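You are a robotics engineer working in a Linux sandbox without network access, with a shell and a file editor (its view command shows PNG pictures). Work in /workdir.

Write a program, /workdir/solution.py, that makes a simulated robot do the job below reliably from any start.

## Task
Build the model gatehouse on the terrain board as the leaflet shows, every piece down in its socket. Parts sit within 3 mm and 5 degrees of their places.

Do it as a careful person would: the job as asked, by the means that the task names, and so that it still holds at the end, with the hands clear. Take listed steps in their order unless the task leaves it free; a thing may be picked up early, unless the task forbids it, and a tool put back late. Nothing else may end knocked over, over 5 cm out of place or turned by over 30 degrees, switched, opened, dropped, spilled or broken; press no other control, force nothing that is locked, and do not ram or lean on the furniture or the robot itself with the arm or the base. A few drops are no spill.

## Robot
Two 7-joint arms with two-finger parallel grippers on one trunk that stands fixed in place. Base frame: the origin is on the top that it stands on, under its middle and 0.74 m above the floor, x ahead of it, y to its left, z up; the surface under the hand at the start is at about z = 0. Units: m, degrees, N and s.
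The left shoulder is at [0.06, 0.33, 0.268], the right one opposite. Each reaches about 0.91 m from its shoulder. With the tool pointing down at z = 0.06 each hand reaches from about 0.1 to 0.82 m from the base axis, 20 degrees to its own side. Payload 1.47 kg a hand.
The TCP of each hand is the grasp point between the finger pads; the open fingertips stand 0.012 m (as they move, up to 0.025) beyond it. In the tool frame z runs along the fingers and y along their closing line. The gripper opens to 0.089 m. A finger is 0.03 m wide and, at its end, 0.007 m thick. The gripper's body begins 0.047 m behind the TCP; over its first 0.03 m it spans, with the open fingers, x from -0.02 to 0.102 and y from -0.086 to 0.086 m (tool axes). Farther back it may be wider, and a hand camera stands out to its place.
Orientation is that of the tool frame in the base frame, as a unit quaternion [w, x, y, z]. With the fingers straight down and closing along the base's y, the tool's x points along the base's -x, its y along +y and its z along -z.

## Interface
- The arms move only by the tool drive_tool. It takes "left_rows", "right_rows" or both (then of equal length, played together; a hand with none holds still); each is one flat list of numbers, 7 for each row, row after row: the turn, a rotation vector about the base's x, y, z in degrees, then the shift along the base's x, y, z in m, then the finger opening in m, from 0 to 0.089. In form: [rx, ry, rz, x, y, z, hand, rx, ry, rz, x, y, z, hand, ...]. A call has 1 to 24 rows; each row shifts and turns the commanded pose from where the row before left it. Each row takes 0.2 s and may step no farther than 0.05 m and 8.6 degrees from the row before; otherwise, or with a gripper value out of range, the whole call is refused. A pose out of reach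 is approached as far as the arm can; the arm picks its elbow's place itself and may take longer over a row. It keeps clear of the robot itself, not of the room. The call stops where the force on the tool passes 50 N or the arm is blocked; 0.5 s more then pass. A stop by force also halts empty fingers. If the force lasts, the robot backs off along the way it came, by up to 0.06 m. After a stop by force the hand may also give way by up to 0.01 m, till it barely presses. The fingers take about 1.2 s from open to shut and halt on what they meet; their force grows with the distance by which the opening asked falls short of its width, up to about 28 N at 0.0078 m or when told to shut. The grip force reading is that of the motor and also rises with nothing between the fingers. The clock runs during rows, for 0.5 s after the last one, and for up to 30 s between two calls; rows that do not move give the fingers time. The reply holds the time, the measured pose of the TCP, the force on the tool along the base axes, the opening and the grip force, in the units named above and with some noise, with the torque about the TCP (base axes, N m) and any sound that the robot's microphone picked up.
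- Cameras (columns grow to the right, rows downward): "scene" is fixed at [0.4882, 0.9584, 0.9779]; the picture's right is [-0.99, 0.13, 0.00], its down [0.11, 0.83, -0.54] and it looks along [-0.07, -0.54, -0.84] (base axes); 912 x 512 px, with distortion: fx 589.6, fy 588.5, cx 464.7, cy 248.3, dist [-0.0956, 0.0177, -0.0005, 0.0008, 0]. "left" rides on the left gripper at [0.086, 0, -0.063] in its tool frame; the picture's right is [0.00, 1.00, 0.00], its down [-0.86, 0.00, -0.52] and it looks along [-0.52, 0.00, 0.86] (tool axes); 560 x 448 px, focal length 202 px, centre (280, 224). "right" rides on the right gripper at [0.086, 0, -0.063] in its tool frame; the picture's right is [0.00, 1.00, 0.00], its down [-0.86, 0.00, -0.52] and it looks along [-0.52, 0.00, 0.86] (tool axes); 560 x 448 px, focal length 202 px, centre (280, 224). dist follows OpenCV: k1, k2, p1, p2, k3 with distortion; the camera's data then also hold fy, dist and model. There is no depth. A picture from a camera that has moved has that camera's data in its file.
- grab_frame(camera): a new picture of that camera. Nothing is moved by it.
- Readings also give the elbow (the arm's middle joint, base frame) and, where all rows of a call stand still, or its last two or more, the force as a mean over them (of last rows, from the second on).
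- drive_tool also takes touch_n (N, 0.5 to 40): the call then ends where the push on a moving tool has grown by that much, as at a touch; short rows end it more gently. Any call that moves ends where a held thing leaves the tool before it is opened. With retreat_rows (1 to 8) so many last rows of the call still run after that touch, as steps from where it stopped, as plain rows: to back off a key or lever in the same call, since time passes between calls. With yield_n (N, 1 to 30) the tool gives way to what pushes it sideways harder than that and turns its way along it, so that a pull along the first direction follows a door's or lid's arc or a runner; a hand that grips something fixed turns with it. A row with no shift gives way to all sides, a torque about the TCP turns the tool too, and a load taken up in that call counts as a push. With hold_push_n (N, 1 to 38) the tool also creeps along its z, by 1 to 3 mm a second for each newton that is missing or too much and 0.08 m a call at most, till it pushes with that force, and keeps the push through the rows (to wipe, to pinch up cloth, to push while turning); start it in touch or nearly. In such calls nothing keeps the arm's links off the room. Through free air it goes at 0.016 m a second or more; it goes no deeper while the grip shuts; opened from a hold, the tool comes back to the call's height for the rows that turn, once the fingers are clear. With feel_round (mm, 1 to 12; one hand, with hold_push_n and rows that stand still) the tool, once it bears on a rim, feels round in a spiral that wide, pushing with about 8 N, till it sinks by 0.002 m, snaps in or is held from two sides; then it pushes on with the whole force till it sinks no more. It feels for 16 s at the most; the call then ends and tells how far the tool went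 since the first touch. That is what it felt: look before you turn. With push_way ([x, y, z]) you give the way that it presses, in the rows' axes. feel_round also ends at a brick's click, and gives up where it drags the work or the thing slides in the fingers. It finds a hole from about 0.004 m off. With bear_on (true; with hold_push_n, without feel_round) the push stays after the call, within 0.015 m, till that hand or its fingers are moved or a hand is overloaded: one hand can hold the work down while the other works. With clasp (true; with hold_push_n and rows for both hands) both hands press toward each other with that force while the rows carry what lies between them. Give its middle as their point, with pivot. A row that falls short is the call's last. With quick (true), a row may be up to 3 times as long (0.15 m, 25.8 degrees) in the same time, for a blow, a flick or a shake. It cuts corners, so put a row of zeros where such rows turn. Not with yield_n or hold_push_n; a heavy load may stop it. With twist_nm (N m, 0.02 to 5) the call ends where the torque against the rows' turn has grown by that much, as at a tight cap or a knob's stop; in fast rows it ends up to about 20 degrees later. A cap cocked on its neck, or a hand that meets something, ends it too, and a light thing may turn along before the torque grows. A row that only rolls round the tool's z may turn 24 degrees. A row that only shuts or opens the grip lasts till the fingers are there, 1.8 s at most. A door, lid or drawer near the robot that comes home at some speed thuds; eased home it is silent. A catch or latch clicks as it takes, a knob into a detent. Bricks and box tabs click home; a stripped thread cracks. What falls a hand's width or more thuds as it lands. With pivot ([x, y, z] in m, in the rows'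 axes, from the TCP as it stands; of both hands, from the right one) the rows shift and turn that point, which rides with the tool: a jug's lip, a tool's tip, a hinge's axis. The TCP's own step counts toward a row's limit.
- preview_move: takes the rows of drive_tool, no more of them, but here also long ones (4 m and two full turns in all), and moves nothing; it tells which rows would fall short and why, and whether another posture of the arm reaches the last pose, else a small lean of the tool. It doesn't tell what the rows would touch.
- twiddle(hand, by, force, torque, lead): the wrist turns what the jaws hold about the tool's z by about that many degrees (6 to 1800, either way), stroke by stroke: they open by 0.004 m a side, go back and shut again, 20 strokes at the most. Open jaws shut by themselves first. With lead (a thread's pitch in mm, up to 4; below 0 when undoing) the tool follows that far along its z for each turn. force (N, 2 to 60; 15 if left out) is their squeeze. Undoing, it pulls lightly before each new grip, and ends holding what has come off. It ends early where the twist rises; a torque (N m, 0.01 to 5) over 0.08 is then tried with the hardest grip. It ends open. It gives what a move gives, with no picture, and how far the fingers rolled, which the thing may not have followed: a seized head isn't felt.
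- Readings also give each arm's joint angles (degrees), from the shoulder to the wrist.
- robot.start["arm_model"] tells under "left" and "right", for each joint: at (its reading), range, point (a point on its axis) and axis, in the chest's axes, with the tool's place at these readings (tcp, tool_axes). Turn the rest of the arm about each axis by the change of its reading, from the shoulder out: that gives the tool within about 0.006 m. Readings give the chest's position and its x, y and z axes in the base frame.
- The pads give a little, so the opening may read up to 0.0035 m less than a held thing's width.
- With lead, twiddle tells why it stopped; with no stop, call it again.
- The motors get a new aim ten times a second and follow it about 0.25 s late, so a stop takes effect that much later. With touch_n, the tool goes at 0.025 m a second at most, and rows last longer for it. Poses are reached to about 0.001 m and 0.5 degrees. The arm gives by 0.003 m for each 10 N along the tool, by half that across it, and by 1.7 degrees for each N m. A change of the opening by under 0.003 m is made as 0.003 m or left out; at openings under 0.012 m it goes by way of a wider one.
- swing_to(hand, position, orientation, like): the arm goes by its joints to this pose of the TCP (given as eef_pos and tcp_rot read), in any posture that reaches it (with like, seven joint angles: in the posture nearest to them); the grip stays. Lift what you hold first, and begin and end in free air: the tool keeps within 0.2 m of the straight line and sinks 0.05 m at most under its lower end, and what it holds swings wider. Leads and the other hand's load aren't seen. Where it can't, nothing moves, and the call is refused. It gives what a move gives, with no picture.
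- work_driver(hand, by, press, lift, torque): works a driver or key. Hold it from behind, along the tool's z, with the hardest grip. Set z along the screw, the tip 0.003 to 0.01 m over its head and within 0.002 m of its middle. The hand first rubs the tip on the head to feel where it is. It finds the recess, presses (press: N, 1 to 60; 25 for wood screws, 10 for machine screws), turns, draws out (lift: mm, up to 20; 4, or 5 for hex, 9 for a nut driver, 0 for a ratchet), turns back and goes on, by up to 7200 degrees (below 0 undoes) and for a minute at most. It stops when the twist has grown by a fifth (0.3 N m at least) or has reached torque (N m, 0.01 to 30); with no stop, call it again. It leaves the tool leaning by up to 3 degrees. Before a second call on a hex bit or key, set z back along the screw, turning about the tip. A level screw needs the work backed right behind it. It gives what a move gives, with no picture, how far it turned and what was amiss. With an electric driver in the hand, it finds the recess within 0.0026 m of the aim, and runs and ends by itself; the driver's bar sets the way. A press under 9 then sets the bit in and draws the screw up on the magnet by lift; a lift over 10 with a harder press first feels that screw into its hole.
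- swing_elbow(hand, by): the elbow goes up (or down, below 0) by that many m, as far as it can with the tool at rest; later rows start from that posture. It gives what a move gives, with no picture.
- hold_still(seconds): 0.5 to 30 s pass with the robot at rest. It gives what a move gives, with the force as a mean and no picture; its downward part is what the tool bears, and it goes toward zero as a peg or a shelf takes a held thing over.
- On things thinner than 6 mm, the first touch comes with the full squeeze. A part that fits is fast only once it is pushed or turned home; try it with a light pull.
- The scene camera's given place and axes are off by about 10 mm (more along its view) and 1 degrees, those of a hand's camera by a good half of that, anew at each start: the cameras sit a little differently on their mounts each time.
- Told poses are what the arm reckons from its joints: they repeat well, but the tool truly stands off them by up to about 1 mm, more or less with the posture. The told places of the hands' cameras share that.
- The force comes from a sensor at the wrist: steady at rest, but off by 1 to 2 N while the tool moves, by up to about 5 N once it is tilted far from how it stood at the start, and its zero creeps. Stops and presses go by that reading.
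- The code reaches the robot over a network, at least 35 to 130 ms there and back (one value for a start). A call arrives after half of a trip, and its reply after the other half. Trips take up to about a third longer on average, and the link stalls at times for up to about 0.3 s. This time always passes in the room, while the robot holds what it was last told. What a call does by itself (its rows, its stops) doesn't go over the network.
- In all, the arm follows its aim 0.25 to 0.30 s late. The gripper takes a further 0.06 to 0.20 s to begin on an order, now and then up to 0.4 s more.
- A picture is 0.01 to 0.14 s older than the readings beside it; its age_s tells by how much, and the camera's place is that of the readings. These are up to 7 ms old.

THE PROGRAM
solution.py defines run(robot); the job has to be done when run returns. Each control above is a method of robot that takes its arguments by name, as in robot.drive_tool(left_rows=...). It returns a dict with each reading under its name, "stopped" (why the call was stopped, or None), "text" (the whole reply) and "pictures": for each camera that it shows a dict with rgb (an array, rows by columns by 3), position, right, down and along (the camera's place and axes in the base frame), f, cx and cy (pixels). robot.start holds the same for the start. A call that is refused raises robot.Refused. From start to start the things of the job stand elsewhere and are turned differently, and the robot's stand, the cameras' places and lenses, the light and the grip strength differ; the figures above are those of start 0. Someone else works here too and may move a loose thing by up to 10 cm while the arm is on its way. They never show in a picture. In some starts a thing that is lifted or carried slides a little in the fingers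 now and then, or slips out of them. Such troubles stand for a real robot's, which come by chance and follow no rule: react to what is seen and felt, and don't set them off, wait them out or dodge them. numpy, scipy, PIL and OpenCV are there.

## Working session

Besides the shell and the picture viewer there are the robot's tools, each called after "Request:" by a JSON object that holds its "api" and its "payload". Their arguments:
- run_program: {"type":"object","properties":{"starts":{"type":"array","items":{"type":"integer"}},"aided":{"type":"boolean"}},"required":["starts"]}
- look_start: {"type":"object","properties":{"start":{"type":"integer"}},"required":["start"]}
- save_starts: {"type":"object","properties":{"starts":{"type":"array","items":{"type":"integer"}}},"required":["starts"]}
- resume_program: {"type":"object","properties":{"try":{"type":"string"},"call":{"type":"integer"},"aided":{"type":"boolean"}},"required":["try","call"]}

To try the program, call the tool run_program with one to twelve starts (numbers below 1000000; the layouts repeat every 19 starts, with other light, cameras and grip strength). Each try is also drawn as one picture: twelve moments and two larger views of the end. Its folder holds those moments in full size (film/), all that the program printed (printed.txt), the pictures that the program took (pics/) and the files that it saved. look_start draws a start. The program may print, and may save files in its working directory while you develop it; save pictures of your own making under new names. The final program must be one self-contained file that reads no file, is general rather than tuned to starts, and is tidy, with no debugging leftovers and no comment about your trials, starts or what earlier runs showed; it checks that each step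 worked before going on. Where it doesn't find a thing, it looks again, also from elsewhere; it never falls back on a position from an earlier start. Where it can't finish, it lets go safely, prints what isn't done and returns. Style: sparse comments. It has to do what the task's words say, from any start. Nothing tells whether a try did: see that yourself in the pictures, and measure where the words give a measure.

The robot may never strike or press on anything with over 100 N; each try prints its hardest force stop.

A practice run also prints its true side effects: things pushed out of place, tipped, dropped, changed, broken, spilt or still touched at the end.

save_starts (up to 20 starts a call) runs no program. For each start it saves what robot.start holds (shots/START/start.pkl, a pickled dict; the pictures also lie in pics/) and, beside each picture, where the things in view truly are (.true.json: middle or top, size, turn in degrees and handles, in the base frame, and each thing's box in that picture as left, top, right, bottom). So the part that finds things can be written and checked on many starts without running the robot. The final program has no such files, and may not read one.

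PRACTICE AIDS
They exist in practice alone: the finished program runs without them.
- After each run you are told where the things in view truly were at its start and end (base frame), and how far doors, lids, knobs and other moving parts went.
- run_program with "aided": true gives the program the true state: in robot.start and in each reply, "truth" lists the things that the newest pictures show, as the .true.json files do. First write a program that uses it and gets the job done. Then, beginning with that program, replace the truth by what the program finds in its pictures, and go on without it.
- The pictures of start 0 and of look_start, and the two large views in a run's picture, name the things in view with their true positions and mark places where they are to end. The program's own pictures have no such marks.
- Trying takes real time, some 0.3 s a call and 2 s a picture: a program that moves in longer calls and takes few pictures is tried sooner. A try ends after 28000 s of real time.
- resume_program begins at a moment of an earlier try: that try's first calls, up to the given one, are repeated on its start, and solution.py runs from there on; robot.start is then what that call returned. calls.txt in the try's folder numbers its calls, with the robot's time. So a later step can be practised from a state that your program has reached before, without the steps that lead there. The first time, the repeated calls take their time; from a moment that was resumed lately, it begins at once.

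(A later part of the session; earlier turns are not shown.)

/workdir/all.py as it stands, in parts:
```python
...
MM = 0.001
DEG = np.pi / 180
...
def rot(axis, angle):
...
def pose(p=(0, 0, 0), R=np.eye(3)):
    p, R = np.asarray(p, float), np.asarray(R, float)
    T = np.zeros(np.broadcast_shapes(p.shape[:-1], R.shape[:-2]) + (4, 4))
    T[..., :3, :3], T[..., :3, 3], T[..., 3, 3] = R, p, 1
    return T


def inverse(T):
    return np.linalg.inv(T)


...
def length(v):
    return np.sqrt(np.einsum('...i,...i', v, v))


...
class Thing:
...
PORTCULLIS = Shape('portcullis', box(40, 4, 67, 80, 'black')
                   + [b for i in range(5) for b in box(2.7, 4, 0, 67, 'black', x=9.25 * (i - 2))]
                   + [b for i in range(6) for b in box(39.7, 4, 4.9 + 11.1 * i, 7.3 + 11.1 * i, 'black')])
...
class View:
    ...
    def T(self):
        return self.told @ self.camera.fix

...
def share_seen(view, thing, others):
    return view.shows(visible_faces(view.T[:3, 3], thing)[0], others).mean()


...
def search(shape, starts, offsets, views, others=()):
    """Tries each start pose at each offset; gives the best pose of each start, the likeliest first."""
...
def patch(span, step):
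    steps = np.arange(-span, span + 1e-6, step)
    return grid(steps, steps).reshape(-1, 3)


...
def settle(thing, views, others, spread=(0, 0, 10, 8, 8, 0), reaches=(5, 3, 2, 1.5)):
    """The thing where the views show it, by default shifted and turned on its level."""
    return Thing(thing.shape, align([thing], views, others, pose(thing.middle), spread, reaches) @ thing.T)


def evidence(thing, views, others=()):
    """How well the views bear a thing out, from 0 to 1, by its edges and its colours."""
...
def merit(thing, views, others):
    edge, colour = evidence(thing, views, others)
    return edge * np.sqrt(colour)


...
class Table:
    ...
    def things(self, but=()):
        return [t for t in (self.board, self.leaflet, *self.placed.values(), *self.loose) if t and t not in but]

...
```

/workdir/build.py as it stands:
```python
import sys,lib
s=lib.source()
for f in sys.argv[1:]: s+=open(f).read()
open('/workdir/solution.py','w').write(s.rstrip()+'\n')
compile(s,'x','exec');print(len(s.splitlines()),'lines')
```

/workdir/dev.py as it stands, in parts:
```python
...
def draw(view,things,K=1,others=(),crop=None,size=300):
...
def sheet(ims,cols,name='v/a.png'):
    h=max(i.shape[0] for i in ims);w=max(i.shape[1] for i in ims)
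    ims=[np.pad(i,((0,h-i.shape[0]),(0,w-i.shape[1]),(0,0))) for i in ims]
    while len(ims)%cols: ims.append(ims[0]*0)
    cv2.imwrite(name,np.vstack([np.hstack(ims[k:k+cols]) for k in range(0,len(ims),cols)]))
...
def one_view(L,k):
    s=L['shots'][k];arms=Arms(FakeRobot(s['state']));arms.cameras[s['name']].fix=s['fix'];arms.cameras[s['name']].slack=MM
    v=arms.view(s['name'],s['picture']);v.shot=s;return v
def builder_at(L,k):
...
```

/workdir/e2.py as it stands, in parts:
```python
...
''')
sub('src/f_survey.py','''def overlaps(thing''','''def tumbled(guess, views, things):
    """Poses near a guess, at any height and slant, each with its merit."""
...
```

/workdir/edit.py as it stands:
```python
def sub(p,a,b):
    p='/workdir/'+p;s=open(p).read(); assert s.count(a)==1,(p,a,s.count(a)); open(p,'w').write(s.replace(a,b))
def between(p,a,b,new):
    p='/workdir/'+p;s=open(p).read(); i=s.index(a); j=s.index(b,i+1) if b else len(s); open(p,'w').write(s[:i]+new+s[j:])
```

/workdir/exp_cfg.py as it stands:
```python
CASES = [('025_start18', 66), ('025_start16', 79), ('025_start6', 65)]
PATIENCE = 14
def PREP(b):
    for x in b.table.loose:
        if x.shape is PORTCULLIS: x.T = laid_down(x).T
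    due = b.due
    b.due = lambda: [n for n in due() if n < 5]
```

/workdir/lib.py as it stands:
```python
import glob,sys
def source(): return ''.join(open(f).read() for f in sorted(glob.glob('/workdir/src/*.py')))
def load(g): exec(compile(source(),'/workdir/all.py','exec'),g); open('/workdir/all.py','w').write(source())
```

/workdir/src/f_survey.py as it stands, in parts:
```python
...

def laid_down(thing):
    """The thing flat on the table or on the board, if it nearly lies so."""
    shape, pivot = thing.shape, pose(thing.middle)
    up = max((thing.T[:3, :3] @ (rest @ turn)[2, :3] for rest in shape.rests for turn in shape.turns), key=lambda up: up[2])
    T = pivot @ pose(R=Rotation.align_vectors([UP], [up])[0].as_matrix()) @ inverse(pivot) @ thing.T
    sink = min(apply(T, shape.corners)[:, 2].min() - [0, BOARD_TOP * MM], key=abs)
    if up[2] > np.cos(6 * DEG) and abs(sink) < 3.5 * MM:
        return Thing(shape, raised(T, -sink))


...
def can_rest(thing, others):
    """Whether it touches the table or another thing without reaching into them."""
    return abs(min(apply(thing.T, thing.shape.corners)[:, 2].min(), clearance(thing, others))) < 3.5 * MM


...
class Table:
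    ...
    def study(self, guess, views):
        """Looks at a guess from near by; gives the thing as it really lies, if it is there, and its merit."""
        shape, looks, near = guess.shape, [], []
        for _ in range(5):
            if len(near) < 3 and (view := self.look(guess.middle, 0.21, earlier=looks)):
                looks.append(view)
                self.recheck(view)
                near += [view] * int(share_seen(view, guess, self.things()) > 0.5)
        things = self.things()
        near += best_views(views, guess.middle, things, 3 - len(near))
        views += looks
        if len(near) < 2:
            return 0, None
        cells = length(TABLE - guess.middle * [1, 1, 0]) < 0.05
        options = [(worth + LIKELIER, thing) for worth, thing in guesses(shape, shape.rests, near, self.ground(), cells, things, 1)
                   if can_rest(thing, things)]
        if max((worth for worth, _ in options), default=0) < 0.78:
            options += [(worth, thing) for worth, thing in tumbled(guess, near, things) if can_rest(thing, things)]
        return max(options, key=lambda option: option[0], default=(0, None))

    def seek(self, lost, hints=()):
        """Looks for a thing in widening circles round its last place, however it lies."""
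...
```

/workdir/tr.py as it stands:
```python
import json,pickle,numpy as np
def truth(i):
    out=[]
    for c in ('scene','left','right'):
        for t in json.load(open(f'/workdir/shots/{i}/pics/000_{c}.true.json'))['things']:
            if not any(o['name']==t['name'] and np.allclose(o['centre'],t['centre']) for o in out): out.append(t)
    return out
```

```bash
cd /workdir && grep -v "model moved" runs/029_start6/notes.txt | cut -c1-200 | grep -v -e "picture" -e seated
```

```text
STEP 4 portcullis t=482 left cost 13.9 at [0.23, 0.22, 0.0] grasp [0.0, 24.3, 41.5] z [-0.0, -1.0, 0.0] final False
  sees portcullis True [0.2, -0.1, 0.0] -0.1 0.65
  drive [0.2, -0.2, -89.9] miss [-0.2, 0.5, -0.1] [0.1, -0.1, 0.1] F [0.0, 0.6, 0.1] w 48.1 
  sees portcullis True [-0.7, -0.1, 0.0] 0.0 0.74
  drive [-0.4, -0.5, -20.1] miss [-0.3, 0.1, 0.4] [0.1, -0.1, 0.0] F [0.0, 0.6, 0.0] w 48.1 
  drive [0.0, 0.0, -10.0] miss [0.4, -0.5, 6.4] [-0.1, 0.1, 0.1] F [-0.2, 0.5, 0.1] w 48.1 TOUCH
  drive [0.0, 0.0, 1.0] miss [-0.1, 0.2, 0.0] [0.1, -0.1, -0.1] F [-0.1, 0.5, -0.4] w 48.1 
  drive [0.0, 0.0, 110.0] miss [-0.2, 0.2, 0.4] [0.0, 0.0, 0.0] F [-0.1, 0.4, -0.2] w 40.0 
  !call swing_to the robot refused a move (it found no way there; nothing moved) left from [-109.0, -44.0, 45.0, 153.0, -97.0, -40.0, 18.0] to [-94.0, -31.0, 30.0, 149.0, -65.0, -11.0, -9.0] other [-4
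  !call swing_to the portcullis slipped out of the fingers left from [-75.0, -25.0, 14.0, 146.0, -53.0, 6.0, -23.0] to [-79.0, -19.0, 15.0, 145.0, -33.0, 18.0, -37.0] other [-44.0, -30.0, -1.0, 110.0,
  swing stopped stopped (left hand): the held thing left the tool; the commanded pose is now the measured one
! set_down Dropped the portcullis slipped out of the fingers
  study portcullis [0.322, -0.118, 0.002] -> 0.67 [0.322, -0.119, 0.002] cpu 25
  FOUND portcullis [0.322, -0.119, 0.002] up [0.0, 1.0, 0.0]
  done inspect
STEP 4 portcullis t=563 left cost 11.0 at [0.32, -0.12, 0.0] grasp [0.0, 24.3, 53.5] z [-0.0, -1.0, 0.0] final False
  sees portcullis True [-0.1, -0.1, 0.0] -0.1 0.64
  drive [-0.2, -0.2, -90.4] miss [0.3, 0.4, -0.3] [-0.0, 0.0, 0.2] F [0.1, 0.5, -0.5] w 58.0 
  sees portcullis True [0.2, 0.5, 0.0] 0.0 0.77
  drive [-0.2, 0.1, -19.9] miss [-0.0, 0.2, 0.2] [-0.0, 0.0, 0.0] F [0.3, 0.3, -0.4] w 58.0 
  drive [0.0, 0.0, -10.0] miss [0.2, -0.5, 5.0] [0.0, 0.0, 0.0] F [0.0, 0.1, 0.2] w 58.0 TOUCH
  drive [0.0, 0.0, 2.6] miss [0.1, 0.3, -0.5] [0.0, 0.0, 0.2] F [0.0, 0.4, -0.3] w 58.0 
  drive [0.0, 0.0, 110.0] miss [-0.1, 0.5, 0.6] [0.0, 0.0, 0.0] F [-0.1, 0.3, -0.3] w 40.0 
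  held kept [-0.1, -0.4, -0.8] [-0.0, 0.2, -0.1] ev [0.8, 0.7] true-fit [12.6, 0.5, 0.7] zspan -76.0
  drive [0.2, -0.1, -67.6] miss [0.1, 0.5, -0.2] [0.1, 0.0, -0.1] F [-0.1, 0.1, -0.4] w 40.0 
  held kept [-0.1, -0.2, -1.0] [0.0, 0.2, -0.0] ev [0.74, 0.68] true-fit [12.1, -0.1, 1.4] zspan -75.0
  drive [-0.5, -0.5, -33.2] miss [0.5, -0.2, 8.6] [0.1, 0.0, -0.2] F [-0.1, 0.1, -0.1] w 40.0 TOUCH
  drive [0.0, 0.0, 90.0] miss [-0.4, 0.8, 0.3] [0.0, 0.0, 0.0] F [-0.3, 0.3, -0.2] w 48.1 
  sees portcullis True [0.8, -1.0, 0.0] -0.1 0.55
  done set_down
STEP 4 portcullis t=610 left cost 6.7 at [0.25, -0.06, 0.02] grasp [0.0, 14.1, 87.8] z [-0.0, -0.97, -0.26] final True
  sees portcullis True [-0.2, -2.0, 0.0] 0.3 0.56
  drive [0.2, -4.9, -70.3] miss [0.1, -0.2, 0.4] [0.1, 0.1, 0.1] F [0.1, 0.3, -0.1] w 58.0 
  sees portcullis True [0.3, -0.9, 0.0] -0.3 0.64
  drive [-0.2, 6.6, -28.2] miss [-0.1, 0.3, 0.1] [0.0, 0.1, -0.2] F [0.2, 0.1, -0.1] w 58.0 
! take Trouble the fingers did not close on the portcullis as they should
  drive [-0.0, -4.8, 97.9] miss [0.3, 0.3, 0.2] [0.0, 0.0, 0.0] F [0.0, 0.3, -0.6] w 58.5 
  study portcullis [0.252, -0.056, 0.024] -> 0.68 [0.252, -0.044, 0.024] cpu 56
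  FOUND portcullis [0.252, -0.044, 0.024] up [0.0, 1.0, 0.0]
  done inspect
STEP 4 portcullis t=681 left cost 109.1 at [0.25, -0.04, 0.02] grasp [0.0, 26.2, 7.2] z [-0.0, -0.97, 0.26] final False
  sees portcullis True [-0.1, -0.1, 0.0] -0.1 0.67
  drive [-0.3, -3.1, -70.3] miss [-0.4, 0.7, -0.3] [0.1, -0.1, -0.4] F [-0.2, 0.3, -0.1] w 58.5 
  sees portcullis True [-0.0, 0.4, 0.0] -0.0 0.66
  drive [0.1, 5.4, -20.2] miss [0.2, 0.0, -0.1] [-0.0, -0.1, -0.2] F [-0.1, -0.1, -0.5] w 58.5 
  drive [0.0, 0.0, -10.0] miss [-0.2, -0.1, 3.8] [0.0, 0.0, 0.0] F [0.2, -0.2, 0.2] w 58.5 TOUCH
  drive [-0.0, -0.7, 2.7] miss [0.1, 0.0, -0.3] [-0.0, 0.0, -0.1] F [-0.3, 0.4, -0.5] w 58.5 
  drive [0.0, 0.0, 90.0] miss [-0.1, -0.2, 0.1] [0.0, 0.0, 0.0] F [0.0, -0.1, -0.7] w 40.0 
  held kept [-0.1, 0.1, -0.5] [-0.1, -0.1, -0.3] ev [0.71, 0.83] true-fit [-0.3, -0.2, 0.1] zspan -76.0
  drive [0.7, -0.0, -89.0] miss [-0.2, 0.1, 0.1] [-0.1, 0.2, -0.0] F [0.0, 0.4, -0.4] w 40.0 
  held kept [-0.2, 0.2, -0.5] [-0.1, 0.0, -0.2] ev [0.7, 0.69] true-fit [-0.7, 0.1, 0.4] zspan -76.0
  drive [0.2, -0.1, -33.2] miss [-0.3, -0.0, 11.0] [-0.1, 0.1, -0.1] F [-0.1, -0.2, 0.1] w 40.0 TOUCH
  drive [2.8, -0.0, 110.5] miss [0.6, -0.1, 0.5] [0.0, 0.0, 0.0] F [-0.6, 0.0, -0.3] w 48.1 
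  sees portcullis True [-0.7, -0.2, 0.0] -0.0 0.75
  done set_down
STEP 4 portcullis t=747 right cost 13.9 at [0.23, -0.19, 0.0] grasp [0.0, 24.3, 53.5] z [-0.0, -1.0, 0.0] final False
! take Trouble the arm did not get where it should
  done inspect
STEP 4 portcullis t=773 left cost 13.9 at [0.23, -0.19, 0.0] grasp [0.0, 24.3, 13.5] z [-0.0, -1.0, 0.0] final False
  sees portcullis True [0.3, -0.2, 0.0] -0.0 0.69
  drive [0.4, -0.7, -89.8] miss [0.5, 0.2, -0.3] [-0.0, -0.1, 0.1] F [-0.3, 0.4, -0.7] w 58.0 
  sees portcullis True [-1.0, 0.3, 0.0] 0.1 0.72
  drive [-1.5, 0.3, -19.9] miss [0.2, 0.2, 0.1] [-0.1, -0.1, -0.0] F [-0.1, 0.2, -0.6] w 58.0 
  drive [0.0, 0.0, -10.0] miss [0.2, -0.1, 5.4] [0.0, 0.0, 0.0] F [-0.2, 0.2, -0.1] w 58.0 TOUCH
  drive [-0.0, 0.0, 2.7] miss [-0.3, -0.3, -0.5] [0.0, 0.0, 0.0] F [-0.3, 0.2, -0.7] w 58.0 
  drive [0.0, 0.0, 110.0] miss [0.0, 0.2, -0.7] [0.1, 0.0, 0.0] F [-0.3, 0.0, -0.7] w 40.0 
  held kept [-0.0, -0.2, 0.1] [0.0, 0.3, 0.1] ev [0.83, 0.93] true-fit [0.8, 0.4, -0.4] zspan -76.0
  drive [-0.5, 0.1, -66.7] miss [0.1, 0.1, 0.1] [-0.1, -0.1, -0.1] F [-0.3, -0.2, -0.7] w 40.0 
  held kept [-0.1, -0.2, 0.0] [0.0, 0.3, 0.1] ev [0.84, 0.9] true-fit [1.0, 0.0, -0.7] zspan -75.0
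  drive [-0.1, -0.1, -33.4] miss [-0.1, -0.1, 8.0] [-0.2, -0.2, -0.1] F [-0.2, 0.0, -0.1] w 40.0 TOUCH
  drive [-0.0, 0.0, 90.0] miss [0.0, 0.3, -0.1] [0.2, 0.3, 0.0] F [-0.3, 0.2, -0.7] w 48.1 
  sees portcullis True [-0.1, -1.4, 0.0] -0.3 0.7
  done set_down
STEP 4 portcullis t=850 left cost 9.2 at [0.25, 0.15, 0.02] grasp [0.0, 14.4, 89.6] z [-0.0, -0.87, -0.5] final True
  sees portcullis True [-0.2, -0.6, 0.0] 0.2 0.55
  drive [-0.4, 4.6, -81.3] miss [-0.2, 0.1, -0.3] [0.1, -0.0, -0.0] F [-0.4, -0.4, -0.6] w 58.0 
  sees portcullis True [0.3, -1.7, 0.0] 0.4 0.43
  drive [-0.4, -15.1, -23.0] miss [-0.2, 0.3, -0.3] [0.1, 0.1, -0.4] F [-0.5, 0.1, -0.9] w 58.0 
  drive [0.0, 0.0, 100.0] miss [-0.1, 0.1, 0.5] [-0.0, -0.0, -0.1] F [-0.3, -0.1, -1.3] w 40.0 
  !call swing_to the robot refused a move (it found no way there; nothing moved) left from [34.0, -13.0, -24.0, 158.0, 134.0, -51.0, 137.0] to [18.0, -9.0, -12.0, 134.0, 75.0, 14.0, 99.0] other [-43.0
  !call swing_to the robot refused a move (it found no way there; nothing moved) left from [26.0, -11.0, -18.0, 145.0, 106.0, -19.0, 115.0] to [18.0, -9.0, -12.0, 134.0, 75.0, 14.0, 99.0] other [-43.0
  held kept [-0.1, -0.1, 0.1] [-0.0, -0.4, 0.0] ev [0.65, 0.91] true-fit [2.1, -0.4, -1.0] zspan 0.0
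  drive [0.7, -0.4, -23.3] miss [0.5, 0.1, 0.4] [-0.1, -0.1, 0.2] F [-0.2, 0.4, -0.9] w 40.0 
  held kept [0.1, -0.1, -0.0] [0.0, -0.1, -0.0] ev [0.64, 0.92] true-fit [2.1, -0.1, -1.5] zspan -0.0
  drive [-0.2, 0.0, -70.2] miss [0.4, 0.1, 0.4] [0.0, 0.2, 0.1] F [-0.2, 0.5, -0.4] w 40.0 TOUCH
  held kept [-0.1, 0.0, 0.0] [-0.0, -0.0, 0.0] ev [0.45, 0.9] true-fit [-8.3, 0.8, 4.6] zspan -11.0
  drive [14.6, 0.3, 38.2] miss [-0.2, -0.3, 0.7] [0.0, -0.1, 0.0] F [0.0, 0.3, -0.9] w 48.1 
  done inspect
```

```bash
cd /workdir && export OMP_NUM_THREADS=1 && cat > t44.py <<'E'
from dev import *
ims=[]
L=pickle.load(open('runs/029_start6/log.pkl','rb'))
for k,s in enumerate(L['shots']):
    if not s['world'] or s['held'][s['name']]: continue
    b=builder_at(L,k);t=b.table;p=[x for x in t.loose if x.shape is PORTCULLIS];tr=[x for x in s['truth'] if x['name']=='portcullis']
    if not p or not tr: continue
    p=p[0];v=one_view(L,k);o=t.things([p])
    if length(v.T[:3,3]-p.middle)>.3 or share_seen(v,p,o)<.5: continue
    row=[]
    for d in (-11.1,0,11.1):
        f=settle(Thing(PORTCULLIS,p.T@pose((0,0,d*MM))),[v],o);row.append((round(length(f.middle-tr[0]['centre'])*1000),np.round(evidence(f,[v],o),2).tolist()))
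    pivot=pose(p.middle);starts = pivot @ pose(R=rot(2, np.arange(-8, 9, 4) * DEG)) @ inverse(pivot) @ p.T
    f=settle(Thing(PORTCULLIS,search(PORTCULLIS,starts,patch(.0135,.0015),[v])[0][1]),[v],o)
    print(k,row,'wide',round(length(f.middle-tr[0]['centre'])*1000),round(merit(f,[v],o),2))
    if row[1][0]>5: ims.append(draw(v,[p],others=o,crop=p,size=400))
sheet(ims[:8],4)
E
python3 t44.py
```

```text
2 [(11, [0.65, 0.63]), (0, [0.79, 0.67]), (11, [0.66, 0.64])] wide 0 0.65
3 [(11, [0.69, 0.8]), (0, [0.84, 0.77]), (12, [0.7, 0.72])] wide 0 0.74
10 [(1, [0.66, 0.87]), (12, [0.72, 0.79]), (23, [0.69, 0.84])] wide 1 0.61
11 [(2, [0.73, 0.91]), (13, [0.82, 0.88]), (24, [0.79, 0.92])] wide 13 0.77
14 [(3, [0.67, 0.72]), (14, [0.7, 0.61]), (25, [0.61, 0.57])] wide 3 0.56
15 [(2, [0.63, 0.77]), (16, [0.67, 0.68]), (24, [0.61, 0.68])] wide 13 0.58
16 [(5, [0.68, 0.88]), (16, [0.68, 0.88]), (27, [0.62, 0.84])] wide 11 0.63
22 [(12, [0.67, 0.56]), (1, [0.73, 0.59]), (11, [0.57, 0.43])] wide 1 0.56
23 [(12, [0.65, 0.8]), (1, [0.77, 0.76]), (10, [0.68, 0.56])] wide 1 0.67
24 [(13, [0.64, 0.8]), (1, [0.73, 0.84]), (10, [0.62, 0.7])] wide 1 0.68
27 [(13, [0.57, 0.78]), (1, [0.79, 0.9]), (12, [0.64, 0.76])] wide 1 0.75
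30 [(12, [0.57, 0.76]), (1, [0.74, 0.87]), (11, [0.61, 0.71])] wide 1 0.64
31 [(10, [0.67, 0.8]), (1, [0.8, 0.8]), (13, [0.67, 0.65])] wide 1 0.72
34 [(12, [0.65, 0.66]), (0, [0.75, 0.85]), (11, [0.61, 0.73])] wide 1 0.69
35 [(11, [0.62, 0.5]), (1, [0.71, 0.6]), (12, [0.64, 0.62])] wide 1 0.55
36 [(12, [0.73, 0.18]), (3, [0.81, 0.28]), (10, [0.7, 0.41])] wide 12 0.42
```

View /workdir/v/a.png

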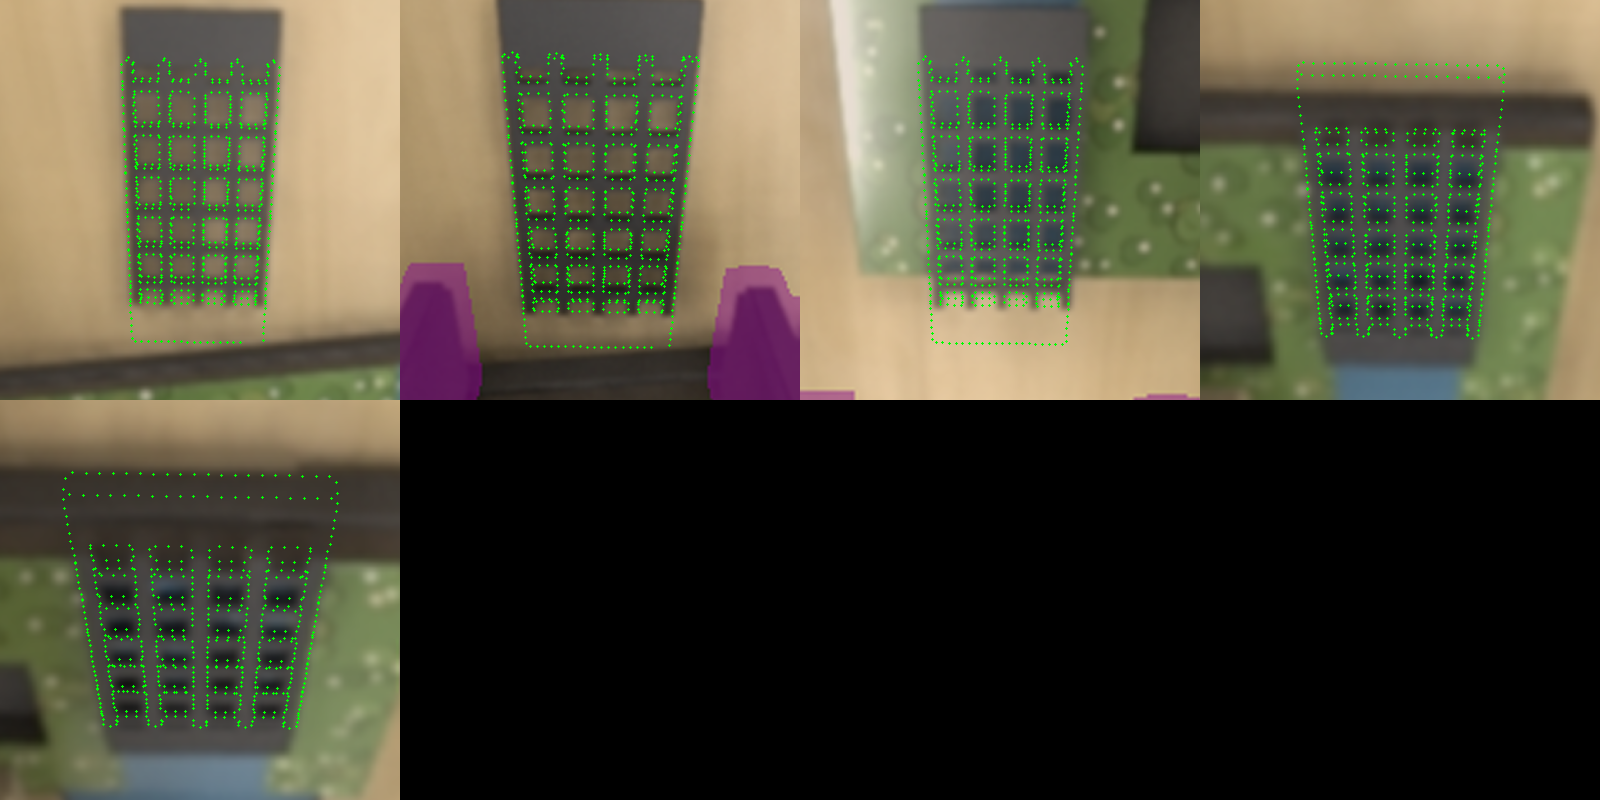

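```bash
cd /workdir && export OMP_NUM_THREADS=1 && python3 - <<'E'
from edit import *
sub('src/f_survey.py','''def laid_down(thing):''','''def right_way_round(thing, views, things):
    """Turned over in its place, a thing can look much alike; gives the pose that fits best."""
    shape, middle = thing.shape, pose(thing.shape.middle)
    starts = thing.T @ middle @ pose(R=[np.eye(3), *(rot(axis, np.pi) for axis in range(3))]) @ inverse(middle)
    fits = [settle(Thing(shape, T), views, things) for _, T in search(shape, starts, patch(0.015, 0.0015), views)]
    return max([thing, *(fit for fit in fits if can_rest(fit, things))], key=lambda fit: merit(fit, views, things))


def laid_down(thing):''')
sub('src/f_survey.py','''        return max(options, key=lambda option: option[0], default=(0, None))

    def seek''','''        worth, thing = max(options, key=lambda option: option[0], default=(0, None))
        return worth, thing and right_way_round(thing, near, things)

    def seek''')
E
cat > t44.py <<'E'
from dev import *
ims=[]
L=pickle.load(open('runs/029_start6/log.pkl','rb'))
for k,ks in ((10,(5,6,7)),(22,(17,18,19))):
    b=builder_at(L,k);t=b.table;p=[x for x in t.loose if x.shape is PORTCULLIS][0];o=t.things([p]);V=[one_view(L,j) for j in ks]
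    t0=time.time();f=right_way_round(p,V,o);print(merit(p,V,o),merit(f,V,o),f.middle,[x['centre'] for x in L['shots'][k]['truth'] if x['name']=='portcullis'],time.time()-t0)
    ims+=[draw(v,[f],others=o,crop=f,size=400) for v in V]
sheet(ims,3)
E
python3 t44.py
```

```text
0.6233292964636177 0.7228009913211434 [ 0.32041496 -0.130833    0.002     ] [[0.32, -0.131, 0.002]] 0.5642352104187012
0.5930581419625192 0.5939799014492557 [ 0.25154095 -0.04370049  0.024     ] [[0.251, -0.043, 0.024]] 0.6363844871520996
```

View /workdir/v/a.png

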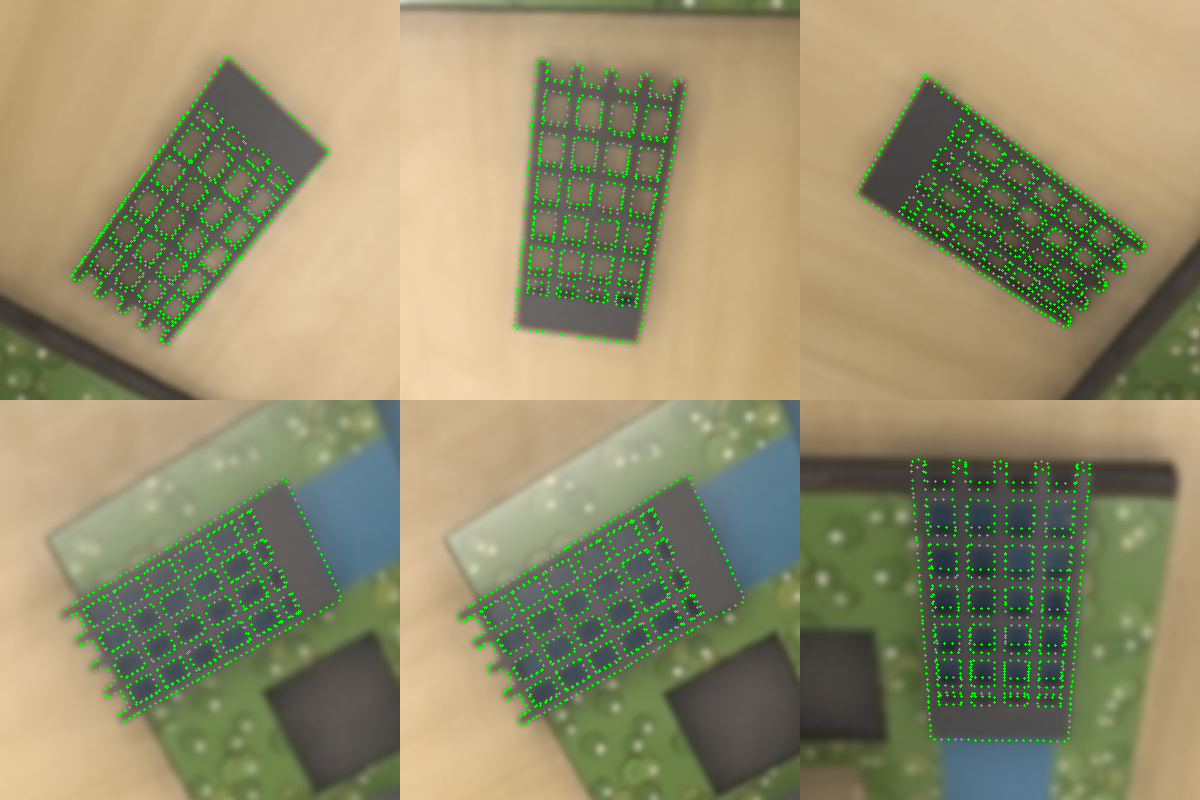

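```bash
cd /workdir && export OMP_NUM_THREADS=1 && echo "SEED, CHANCE = 1, {'*': .25, 4: .1, 9: .4, 11: .5, 13: .4}" > exp_cfg.py; python3 build.py tail_dbg.py exp_cfg.py tail_drop.py; cp -r src src_bak_2200
```

```text
2109 lines
```

Request:
{"api": "run_program", "payload": {"starts": [25,35,37,19,22,27], "aided": true}}

```text
start 25: the program ran to its end; ended at 1269 s after 702 calls; force stops 0; side effects: none; picture: runs/030_start25/film.png
truly, at the start (base frame, m): grey tower storey middle [0.149, 0.203, 0.029], turned 99.0 degrees; grey tower storey middle [0.5, -0.178, 0.029], turned -24.0 degrees; beige tower storey middle [0.422, 0.41, 0.024], turned -3.0 degrees; beige tower storey middle [0.092, -0.145, 0.024], turned -6.0 degrees; beige tower storey middle [0.106, -0.064, 0.024], turned -65.0 degrees; battlement middle [0.383, 0.286, 0.015], turned 42.0 degrees; yellow banner middle [0.278, 0.376, 0.039], turned -151.0 degrees; red roof middle [0.51, -0.341, 0.029], turned 49.0 degrees; gate arch middle [0.347, 0.499, 0.035], turned -96.0 degrees; portcullis middle [0.208, 0.3, 0.044], turned -56.0 degrees; curtain wall middle [0.503, 0.149, 0.027], turned -160.0 degrees; curtain wall middle [0.35, -0.35, 0.027], turned -81.0 degrees; wooden bridge middle [0.485, -0.037, 0.009], turned -9.0 degrees; treasure chest middle [0.355, -0.211, 0.014], turned -33.0 degrees; gatehouse leaflet middle [0.667, -0.021, 0.133], turned -91.0 degrees; terrain board middle [0.315, 0.05, 0.011], turned -90.0 degrees
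truly, at the end (base frame, m): grey tower storey middle [0.304, -0.018, 0.044], turned -90.0 degrees; grey tower storey middle [0.305, 0.117, 0.044], turned 90.0 degrees; beige tower storey middle [0.304, -0.018, 0.089], turned 0.0 degrees; beige tower storey middle [0.304, -0.018, 0.129], turned 0.0 degrees; beige tower storey middle [0.305, 0.117, 0.089], turned -90.0 degrees; battlement middle [0.305, 0.116, 0.12], turned 1.0 degrees; yellow banner middle [0.305, 0.116, 0.153], turned -87.0 degrees; red roof middle [0.304, -0.018, 0.174], turned -90.0 degrees; gate arch middle [0.304, 0.05, 0.05], turned -90.0 degrees; portcullis middle [0.304, 0.05, 0.062], turned 90.0 degrees; curtain wall middle [0.373, -0.019, 0.041], turned -90.0 degrees; curtain wall middle [0.373, 0.117, 0.041], turned -90.0 degrees; wooden bridge middle [0.253, 0.05, 0.027], turned -90.0 degrees; treasure chest middle [0.379, 0.049, 0.028], turned 90.0 degrees
Trouble: the curtain wall slipped out of the fingers.
Trouble: the curtain wall slipped out of the fingers.
Trouble: the grey storey slipped out of the fingers.
All pieces are in their sockets.
rim hits 1 feels 3 slides 0 placed 14 views 166 calls 532 time 1269.4 real 1466 cpu 253 MB 434

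start 35: the program ran to its end; ended at 6007 s after 2923 calls; force stops 196, the hardest at 89 N; side effects: none; picture: runs/030_start35/film.png
truly, at the start (base frame, m): grey tower storey middle [0.444, 0.478, 0.029], turned -2.0 degrees; grey tower storey middle [0.564, 0.101, 0.029], turned 30.0 degrees; beige tower storey middle [0.569, 0.318, 0.024], turned 53.0 degrees; beige tower storey middle [0.487, 0.042, 0.024], turned -79.0 degrees; beige tower storey middle [0.179, 0.0, 0.024], turned 35.0 degrees; battlement middle [0.635, 0.238, 0.015], turned -23.0 degrees; yellow banner middle [0.498, 0.423, 0.039], turned 27.0 degrees; red roof middle [0.007, 0.164, 0.029], turned 121.0 degrees; gate arch middle [0.459, 0.336, 0.035], turned 39.0 degrees; portcullis middle [0.367, 0.403, 0.044], turned -162.0 degrees; curtain wall middle [0.518, 0.284, 0.027], turned 52.0 degrees; curtain wall middle [0.362, -0.023, 0.027], turned 105.0 degrees; wooden bridge middle [0.113, -0.074, 0.009], turned -17.0 degrees; treasure chest middle [0.115, 0.084, 0.014], turned 139.0 degrees; terrain board middle [0.329, 0.166, 0.011], turned -135.0 degrees; gatehouse leaflet middle [0.627, -0.065, 0.133], turned -137.0 degrees
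truly, at the end (base frame, m): grey tower storey middle [0.444, 0.478, 0.029], turned -2.0 degrees; grey tower storey middle [0.564, 0.101, 0.029], turned 30.0 degrees; beige tower storey middle [0.569, 0.318, 0.024], turned 53.0 degrees; beige tower storey middle [0.487, 0.042, 0.024], turned -79.0 degrees; beige tower storey middle [0.179, 0.0, 0.024], turned 35.0 degrees; battlement middle [0.635, 0.238, 0.015], turned -23.0 degrees; yellow banner middle [0.498, 0.423, 0.039], turned 27.0 degrees; red roof middle [0.007, 0.164, 0.029], turned 121.0 degrees; gate arch middle [0.322, 0.173, 0.05], turned -135.0 degrees; portcullis middle [0.323, 0.173, 0.062], turned 45.0 degrees; curtain wall middle [0.418, 0.173, 0.041], turned 45.0 degrees; curtain wall middle [0.322, 0.077, 0.041], turned 45.0 degrees; wooden bridge middle [0.113, -0.074, 0.009], turned -17.0 degrees; treasure chest middle [0.375, 0.121, 0.028], turned -136.0 degrees
Trouble: the chest slipped out of the fingers.
Trouble: the curtain wall slipped out of the fingers.
Trouble: the curtain wall slipped out of the fingers.
Trouble: the gate arch slipped out of the fingers.
Trouble: the portcullis slipped out of the fingers.
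Trouble: a portcullis was not found.
Trouble: a portcullis was not found.
Trouble: a portcullis was not found.
Trouble: a portcullis was not found.
Trouble: a portcullis was not found.
Trouble: a portcullis was not found.
Trouble: a portcullis was not found.
Trouble: a portcullis was not found.
Trouble: a portcullis was not found.
Trouble: a portcullis was not found.
Trouble: a portcullis was not found.
Trouble: the model cannot be looked at.
Trouble: the model cannot be looked at.
Trouble: the model cannot be looked at.
Giving up: too many attempts came to nothing.
Not in place: portcullis, grey storey, grey storey, beige storey, beige storey, battlement, beige storey, banner, roof, bridge.
rim hits 0 feels 1 slides 0 placed 4 views 551 calls 2364 time 6006.6 real 5853 cpu 1633 MB 797

start 37: the program ran to its end; ended at 5176 s after 2482 calls; force stops 0; side effects: none; picture: runs/030_start37/film.png
truly, at the start (base frame, m): grey tower storey middle [0.149, 0.137, 0.029], turned -174.0 degrees; grey tower storey middle [0.482, -0.14, 0.029], turned 33.0 degrees; beige tower storey middle [0.466, 0.146, 0.024], turned -36.0 degrees; beige tower storey middle [0.375, -0.246, 0.024], turned -80.0 degrees; beige tower storey middle [0.364, -0.353, 0.024], turned -83.0 degrees; battlement middle [0.502, -0.037, 0.015], turned -164.0 degrees; yellow banner middle [0.17, 0.243, 0.039], turned 128.0 degrees; red roof middle [0.477, -0.42, 0.029], turned -158.0 degrees; gate arch middle [0.368, 0.178, 0.035], turned -56.0 degrees; portcullis middle [0.391, 0.279, 0.044], turned -63.0 degrees; curtain wall middle [0.367, 0.366, 0.027], turned 127.0 degrees; curtain wall middle [0.283, -0.455, 0.027], turned -94.0 degrees; wooden bridge middle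 [0.258, -0.337, 0.009], turned 22.0 degrees; treasure chest middle [0.14, -0.409, 0.014], turned -65.0 degrees; slotted block middle [0.391, 0.28, 0.012], turned -63.0 degrees; terrain board middle [0.315, -0.05, 0.011], turned -90.0 degrees
truly, at the end (base frame, m): grey tower storey middle [0.305, -0.118, 0.044], turned -180.0 degrees; grey tower storey middle [0.305, 0.018, 0.044], turned -1.0 degrees; beige tower storey middle [0.49, 0.169, 0.024], turned 180.0 degrees; beige tower storey middle [0.304, 0.018, 0.089], turned -91.0 degrees; beige tower storey middle [0.305, -0.119, 0.089], turned 0.0 degrees; battlement middle [0.304, 0.017, 0.12], turned 89.0 degrees; yellow banner middle [0.17, 0.243, 0.039], turned 128.0 degrees; red roof middle [0.477, -0.42, 0.029], turned -158.0 degrees; gate arch middle [0.1, -0.129, 0.035], turned -90.0 degrees; portcullis middle [0.027, -0.199, 0.002], turned 51.0 degrees; curtain wall middle [0.374, -0.118, 0.041], turned 90.0 degrees; curtain wall middle [0.373, 0.018, 0.041], turned -90.0 degrees; wooden bridge middle [0.258, -0.337, 0.009], turned 22.0 degrees; treasure chest middle [0.381, -0.044, 0.033], turned 90.0 degrees
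Trouble: the curtain wall slipped out of the fingers.
Trouble: the grey storey is not where it was.
Trouble: the beige storey slipped out of the fingers.
Trouble: the beige storey slipped out of the fingers.
Trouble: the portcullis is not where it was.
Trouble: the portcullis is not where it was.
Trouble: a portcullis was not found.
Trouble: the hand met something.
Giving up: too many attempts came to nothing.
Not in place: chest, gate arch, portcullis, beige storey, banner, roof, bridge.
rim hits 0 feels 0 slides 0 placed 7 views 561 calls 1917 time 5175.9 real 5238 cpu 1567 MB 867

start 19: the program ran to its end; ended at 997 s after 589 calls; force stops 0; side effects: none; picture: runs/030_start19/film.png
truly, at the start (base frame, m): grey tower storey middle [0.363, 0.5, 0.029], turned 62.0 degrees; grey tower storey middle [0.524, 0.164, 0.029], turned 70.0 degrees; beige tower storey middle [0.504, 0.676, 0.024], turned -56.0 degrees; beige tower storey middle [0.248, 0.186, 0.024], turned 107.0 degrees; beige tower storey middle [0.374, -0.001, 0.024], turned 143.0 degrees; battlement middle [0.654, 0.382, 0.015], turned 35.0 degrees; yellow banner middle [0.69, 0.57, 0.039], turned 20.0 degrees; red roof middle [0.129, 0.146, 0.029], turned 118.0 degrees; gate arch middle [0.617, 0.477, 0.035], turned 6.0 degrees; portcullis middle [0.479, 0.534, 0.044], turned -122.0 degrees; curtain wall middle [0.523, 0.427, 0.027], turned 32.0 degrees; curtain wall middle [0.063, 0.068, 0.027], turned 91.0 degrees; wooden bridge middle [0.587, 0.233, 0.009], turned -36.0 degrees; treasure chest middle [0.467, 0.06, 0.014], turned 154.0 degrees; masking tape middle [0.375, -0.304, 0.013], turned -120.0 degrees; slotted block middle [0.48, 0.534, 0.012], turned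 -122.0 degrees
truly, at the end (base frame, m): grey tower storey middle [0.438, 0.363, 0.044], turned 135.0 degrees; grey tower storey middle [0.342, 0.267, 0.044], turned -45.0 degrees; beige tower storey middle [0.439, 0.362, 0.089], turned -135.0 degrees; beige tower storey middle [0.342, 0.268, 0.089], turned 135.0 degrees; beige tower storey middle [0.342, 0.268, 0.129], turned -135.0 degrees; battlement middle [0.439, 0.362, 0.12], turned 44.0 degrees; yellow banner middle [0.439, 0.363, 0.153], turned 44.0 degrees; red roof middle [0.342, 0.268, 0.174], turned 136.0 degrees; gate arch middle [0.39, 0.315, 0.05], turned 45.0 degrees; portcullis middle [0.391, 0.316, 0.062], turned 45.0 degrees; curtain wall middle [0.487, 0.316, 0.041], turned -135.0 degrees; curtain wall middle [0.39, 0.219, 0.041], turned 45.0 degrees; wooden bridge middle [0.353, 0.352, 0.027], turned 45.0 degrees; treasure chest middle [0.443, 0.262, 0.028], turned -135.0 degrees
Trouble: the beige storey slipped out of the fingers.
All pieces are in their sockets.
rim hits 0 feels 3 slides 6 placed 14 views 144 calls 445 time 997.0 real 1160 cpu 156 MB 421

start 22: the program ran to its end; ended at 5329 s after 3294 calls; force stops 0; side effects: none; picture: runs/030_start22/film.png
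truly, at the start (base frame, m): grey tower storey middle [0.573, 0.233, 0.029], turned 123.0 degrees; grey tower storey middle [0.269, -0.055, 0.029], turned 152.0 degrees; beige tower storey middle [0.579, 0.55, 0.024], turned 80.0 degrees; beige tower storey middle [0.079, 0.179, 0.024], turned -68.0 degrees; battlement middle [0.718, 0.258, 0.015], turned 166.0 degrees; yellow banner middle [0.592, 0.401, 0.039], turned -128.0 degrees; red roof middle [0.192, -0.273, 0.029], turned 160.0 degrees; gate arch middle [0.514, 0.302, 0.035], turned 105.0 degrees; portcullis middle [0.486, 0.402, 0.044], turned -110.0 degrees; curtain wall middle [0.63, 0.497, 0.027], turned -36.0 degrees; curtain wall middle [0.078, -0.095, 0.027], turned -136.0 degrees; wooden bridge middle [0.214, -0.171, 0.009], turned -37.0 degrees; treasure chest middle [0.004, -0.132, 0.014], turned 86.0 degrees; gatehouse leaflet middle [0.611, -0.023, 0.133], turned -137.0 degrees; terrain board middle [0.329, 0.166, 0.011], turned -135.0 degrees; slotted block middle [0.487, 0.402, 0.012], turned -110.0 degrees
truly, at the end (base frame, m): grey tower storey middle [0.573, 0.233, 0.029], turned 123.0 degrees; grey tower storey middle [0.321, 0.147, 0.048], turned -135.0 degrees; beige tower storey middle [0.579, 0.55, 0.024], turned 80.0 degrees; beige tower storey middle [0.079, 0.179, 0.024], turned -68.0 degrees; beige tower storey middle [0.158, -0.04, 0.024], turned 146.0 degrees; battlement middle [0.718, 0.258, 0.015], turned 166.0 degrees; yellow banner middle [0.592, 0.401, 0.039], turned -128.0 degrees; red roof middle [0.192, -0.273, 0.029], turned 160.0 degrees; gate arch middle [-0.112, 0.13, 0.035], turned 180.0 degrees; portcullis middle [0.518, 0.174, 0.002], turned 1.0 degrees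; curtain wall middle [0.321, 0.077, 0.041], turned -135.0 degrees; curtain wall middle [0.417, 0.173, 0.041], turned -135.0 degrees; wooden bridge middle [0.214, -0.171, 0.009], turned -37.0 degrees; treasure chest middle [0.374, 0.12, 0.028], turned -136.0 degrees; masking tape middle [0.304, -0.445, 0.013], turned -120.0 degrees
Trouble: the chest slipped out of the fingers.
Trouble: there is no clear way.
Trouble: there is no clear way.
Trouble: there is no clear way.
Trouble: there is no clear way.
Trouble: the curtain wall slipped out of the fingers.
Trouble: the gate arch slipped out of the fingers.
Trouble: the grey storey slipped out of the fingers.
Trouble: a grey storey was not found.
Trouble: a portcullis was not found.
Trouble: the gate arch does not go into its socket.
Trouble: the hand met something.
Trouble: the hand met something.
Trouble: the hand met something.
Trouble: the chest is not where it was.
Trouble: the hand met something.
Trouble: the gate arch does not go into its socket.
Trouble: the gate arch does not go into its socket.
Trouble: the gate arch does not go into its socket.
Trouble: the gate arch does not go into its socket.
Trouble: the gate arch does not go into its socket.
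Trouble: the gate arch does not go into its socket.
Trouble: the gate arch does not go into its socket.
Trouble: the gate arch does not go into its socket.
Giving up: too many attempts came to nothing.
Not in place: gate arch, portcullis, grey storey, grey storey, beige storey, beige storey, battlement, beige storey, banner, roof, bridge.
rim hits 0 feels 1 slides 38 placed 3 views 763 calls 2525 time 5329.4 real 6033 cpu 1245 MB 832

start 27: the program ran to its end; ended at 2009 s after 1071 calls; force stops 0; side effects: none; picture: runs/030_start27/film.png
truly, at the start (base frame, m): grey tower storey middle [0.339, 0.254, 0.029], turned -39.0 degrees; grey tower storey middle [0.503, -0.036, 0.029], turned 146.0 degrees; beige tower storey middle [0.277, 0.537, 0.024], turned -118.0 degrees; beige tower storey middle [0.385, -0.268, 0.024], turned 1.0 degrees; beige tower storey middle [0.484, 0.074, 0.024], turned 24.0 degrees; battlement middle [0.499, 0.226, 0.015], turned 77.0 degrees; yellow banner middle [0.295, 0.396, 0.039], turned -55.0 degrees; red roof middle [0.357, -0.39, 0.029], turned -167.0 degrees; gate arch middle [0.112, 0.081, 0.035], turned -90.0 degrees; portcullis middle [0.156, 0.243, 0.044], turned -101.0 degrees; curtain wall middle [0.456, 0.401, 0.027], turned -116.0 degrees; curtain wall middle [0.509, -0.305, 0.027], turned 177.0 degrees; wooden bridge middle [0.143, -0.217, 0.009], turned 79.0 degrees; treasure chest middle [0.498, -0.161, 0.014], turned -58.0 degrees; gatehouse leaflet middle [0.669, 0.062, 0.133], turned -90.0 degrees; terrain board middle [0.315, 0.05, 0.011], turned -90.0 degrees
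truly, at the end (base frame, m): grey tower storey middle [0.305, -0.017, 0.044], turned -90.0 degrees; grey tower storey middle [0.305, 0.118, 0.044], turned -90.0 degrees; beige tower storey middle [0.305, -0.017, 0.089], turned -180.0 degrees; beige tower storey middle [0.305, -0.017, 0.129], turned -180.0 degrees; beige tower storey middle [0.305, 0.119, 0.089], turned 0.0 degrees; battlement middle [0.304, 0.119, 0.12], turned -89.0 degrees; yellow banner middle [0.304, 0.119, 0.153], turned -89.0 degrees; red roof middle [0.305, -0.016, 0.174], turned -90.0 degrees; gate arch middle [0.305, 0.05, 0.05], turned -90.0 degrees; portcullis middle [0.306, 0.051, 0.062], turned -90.0 degrees; curtain wall middle [0.373, -0.018, 0.041], turned -90.0 degrees; curtain wall middle [0.373, 0.118, 0.041], turned -90.0 degrees; wooden bridge middle [0.253, 0.049, 0.027], turned 90.0 degrees; treasure chest middle [0.38, 0.05, 0.028], turned -90.0 degrees
Trouble: the chest slipped out of the fingers.
Trouble: the curtain wall slipped out of the fingers.
Trouble: the curtain wall slipped out of the fingers.
Trouble: the gate arch slipped out of the fingers.
Trouble: the grey storey slipped out of the fingers.
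Trouble: the beige storey slipped out of the fingers.
Trouble: the beige storey slipped out of the fingers.
Trouble: the banner slipped out of the fingers.
Trouble: there is no clear way.
Trouble: the board is not where it was.
All pieces are in their sockets.
rim hits 0 feels 1 slides 2 placed 14 views 246 calls 813 time 2009.3 real 2229 cpu 519 MB 433
```

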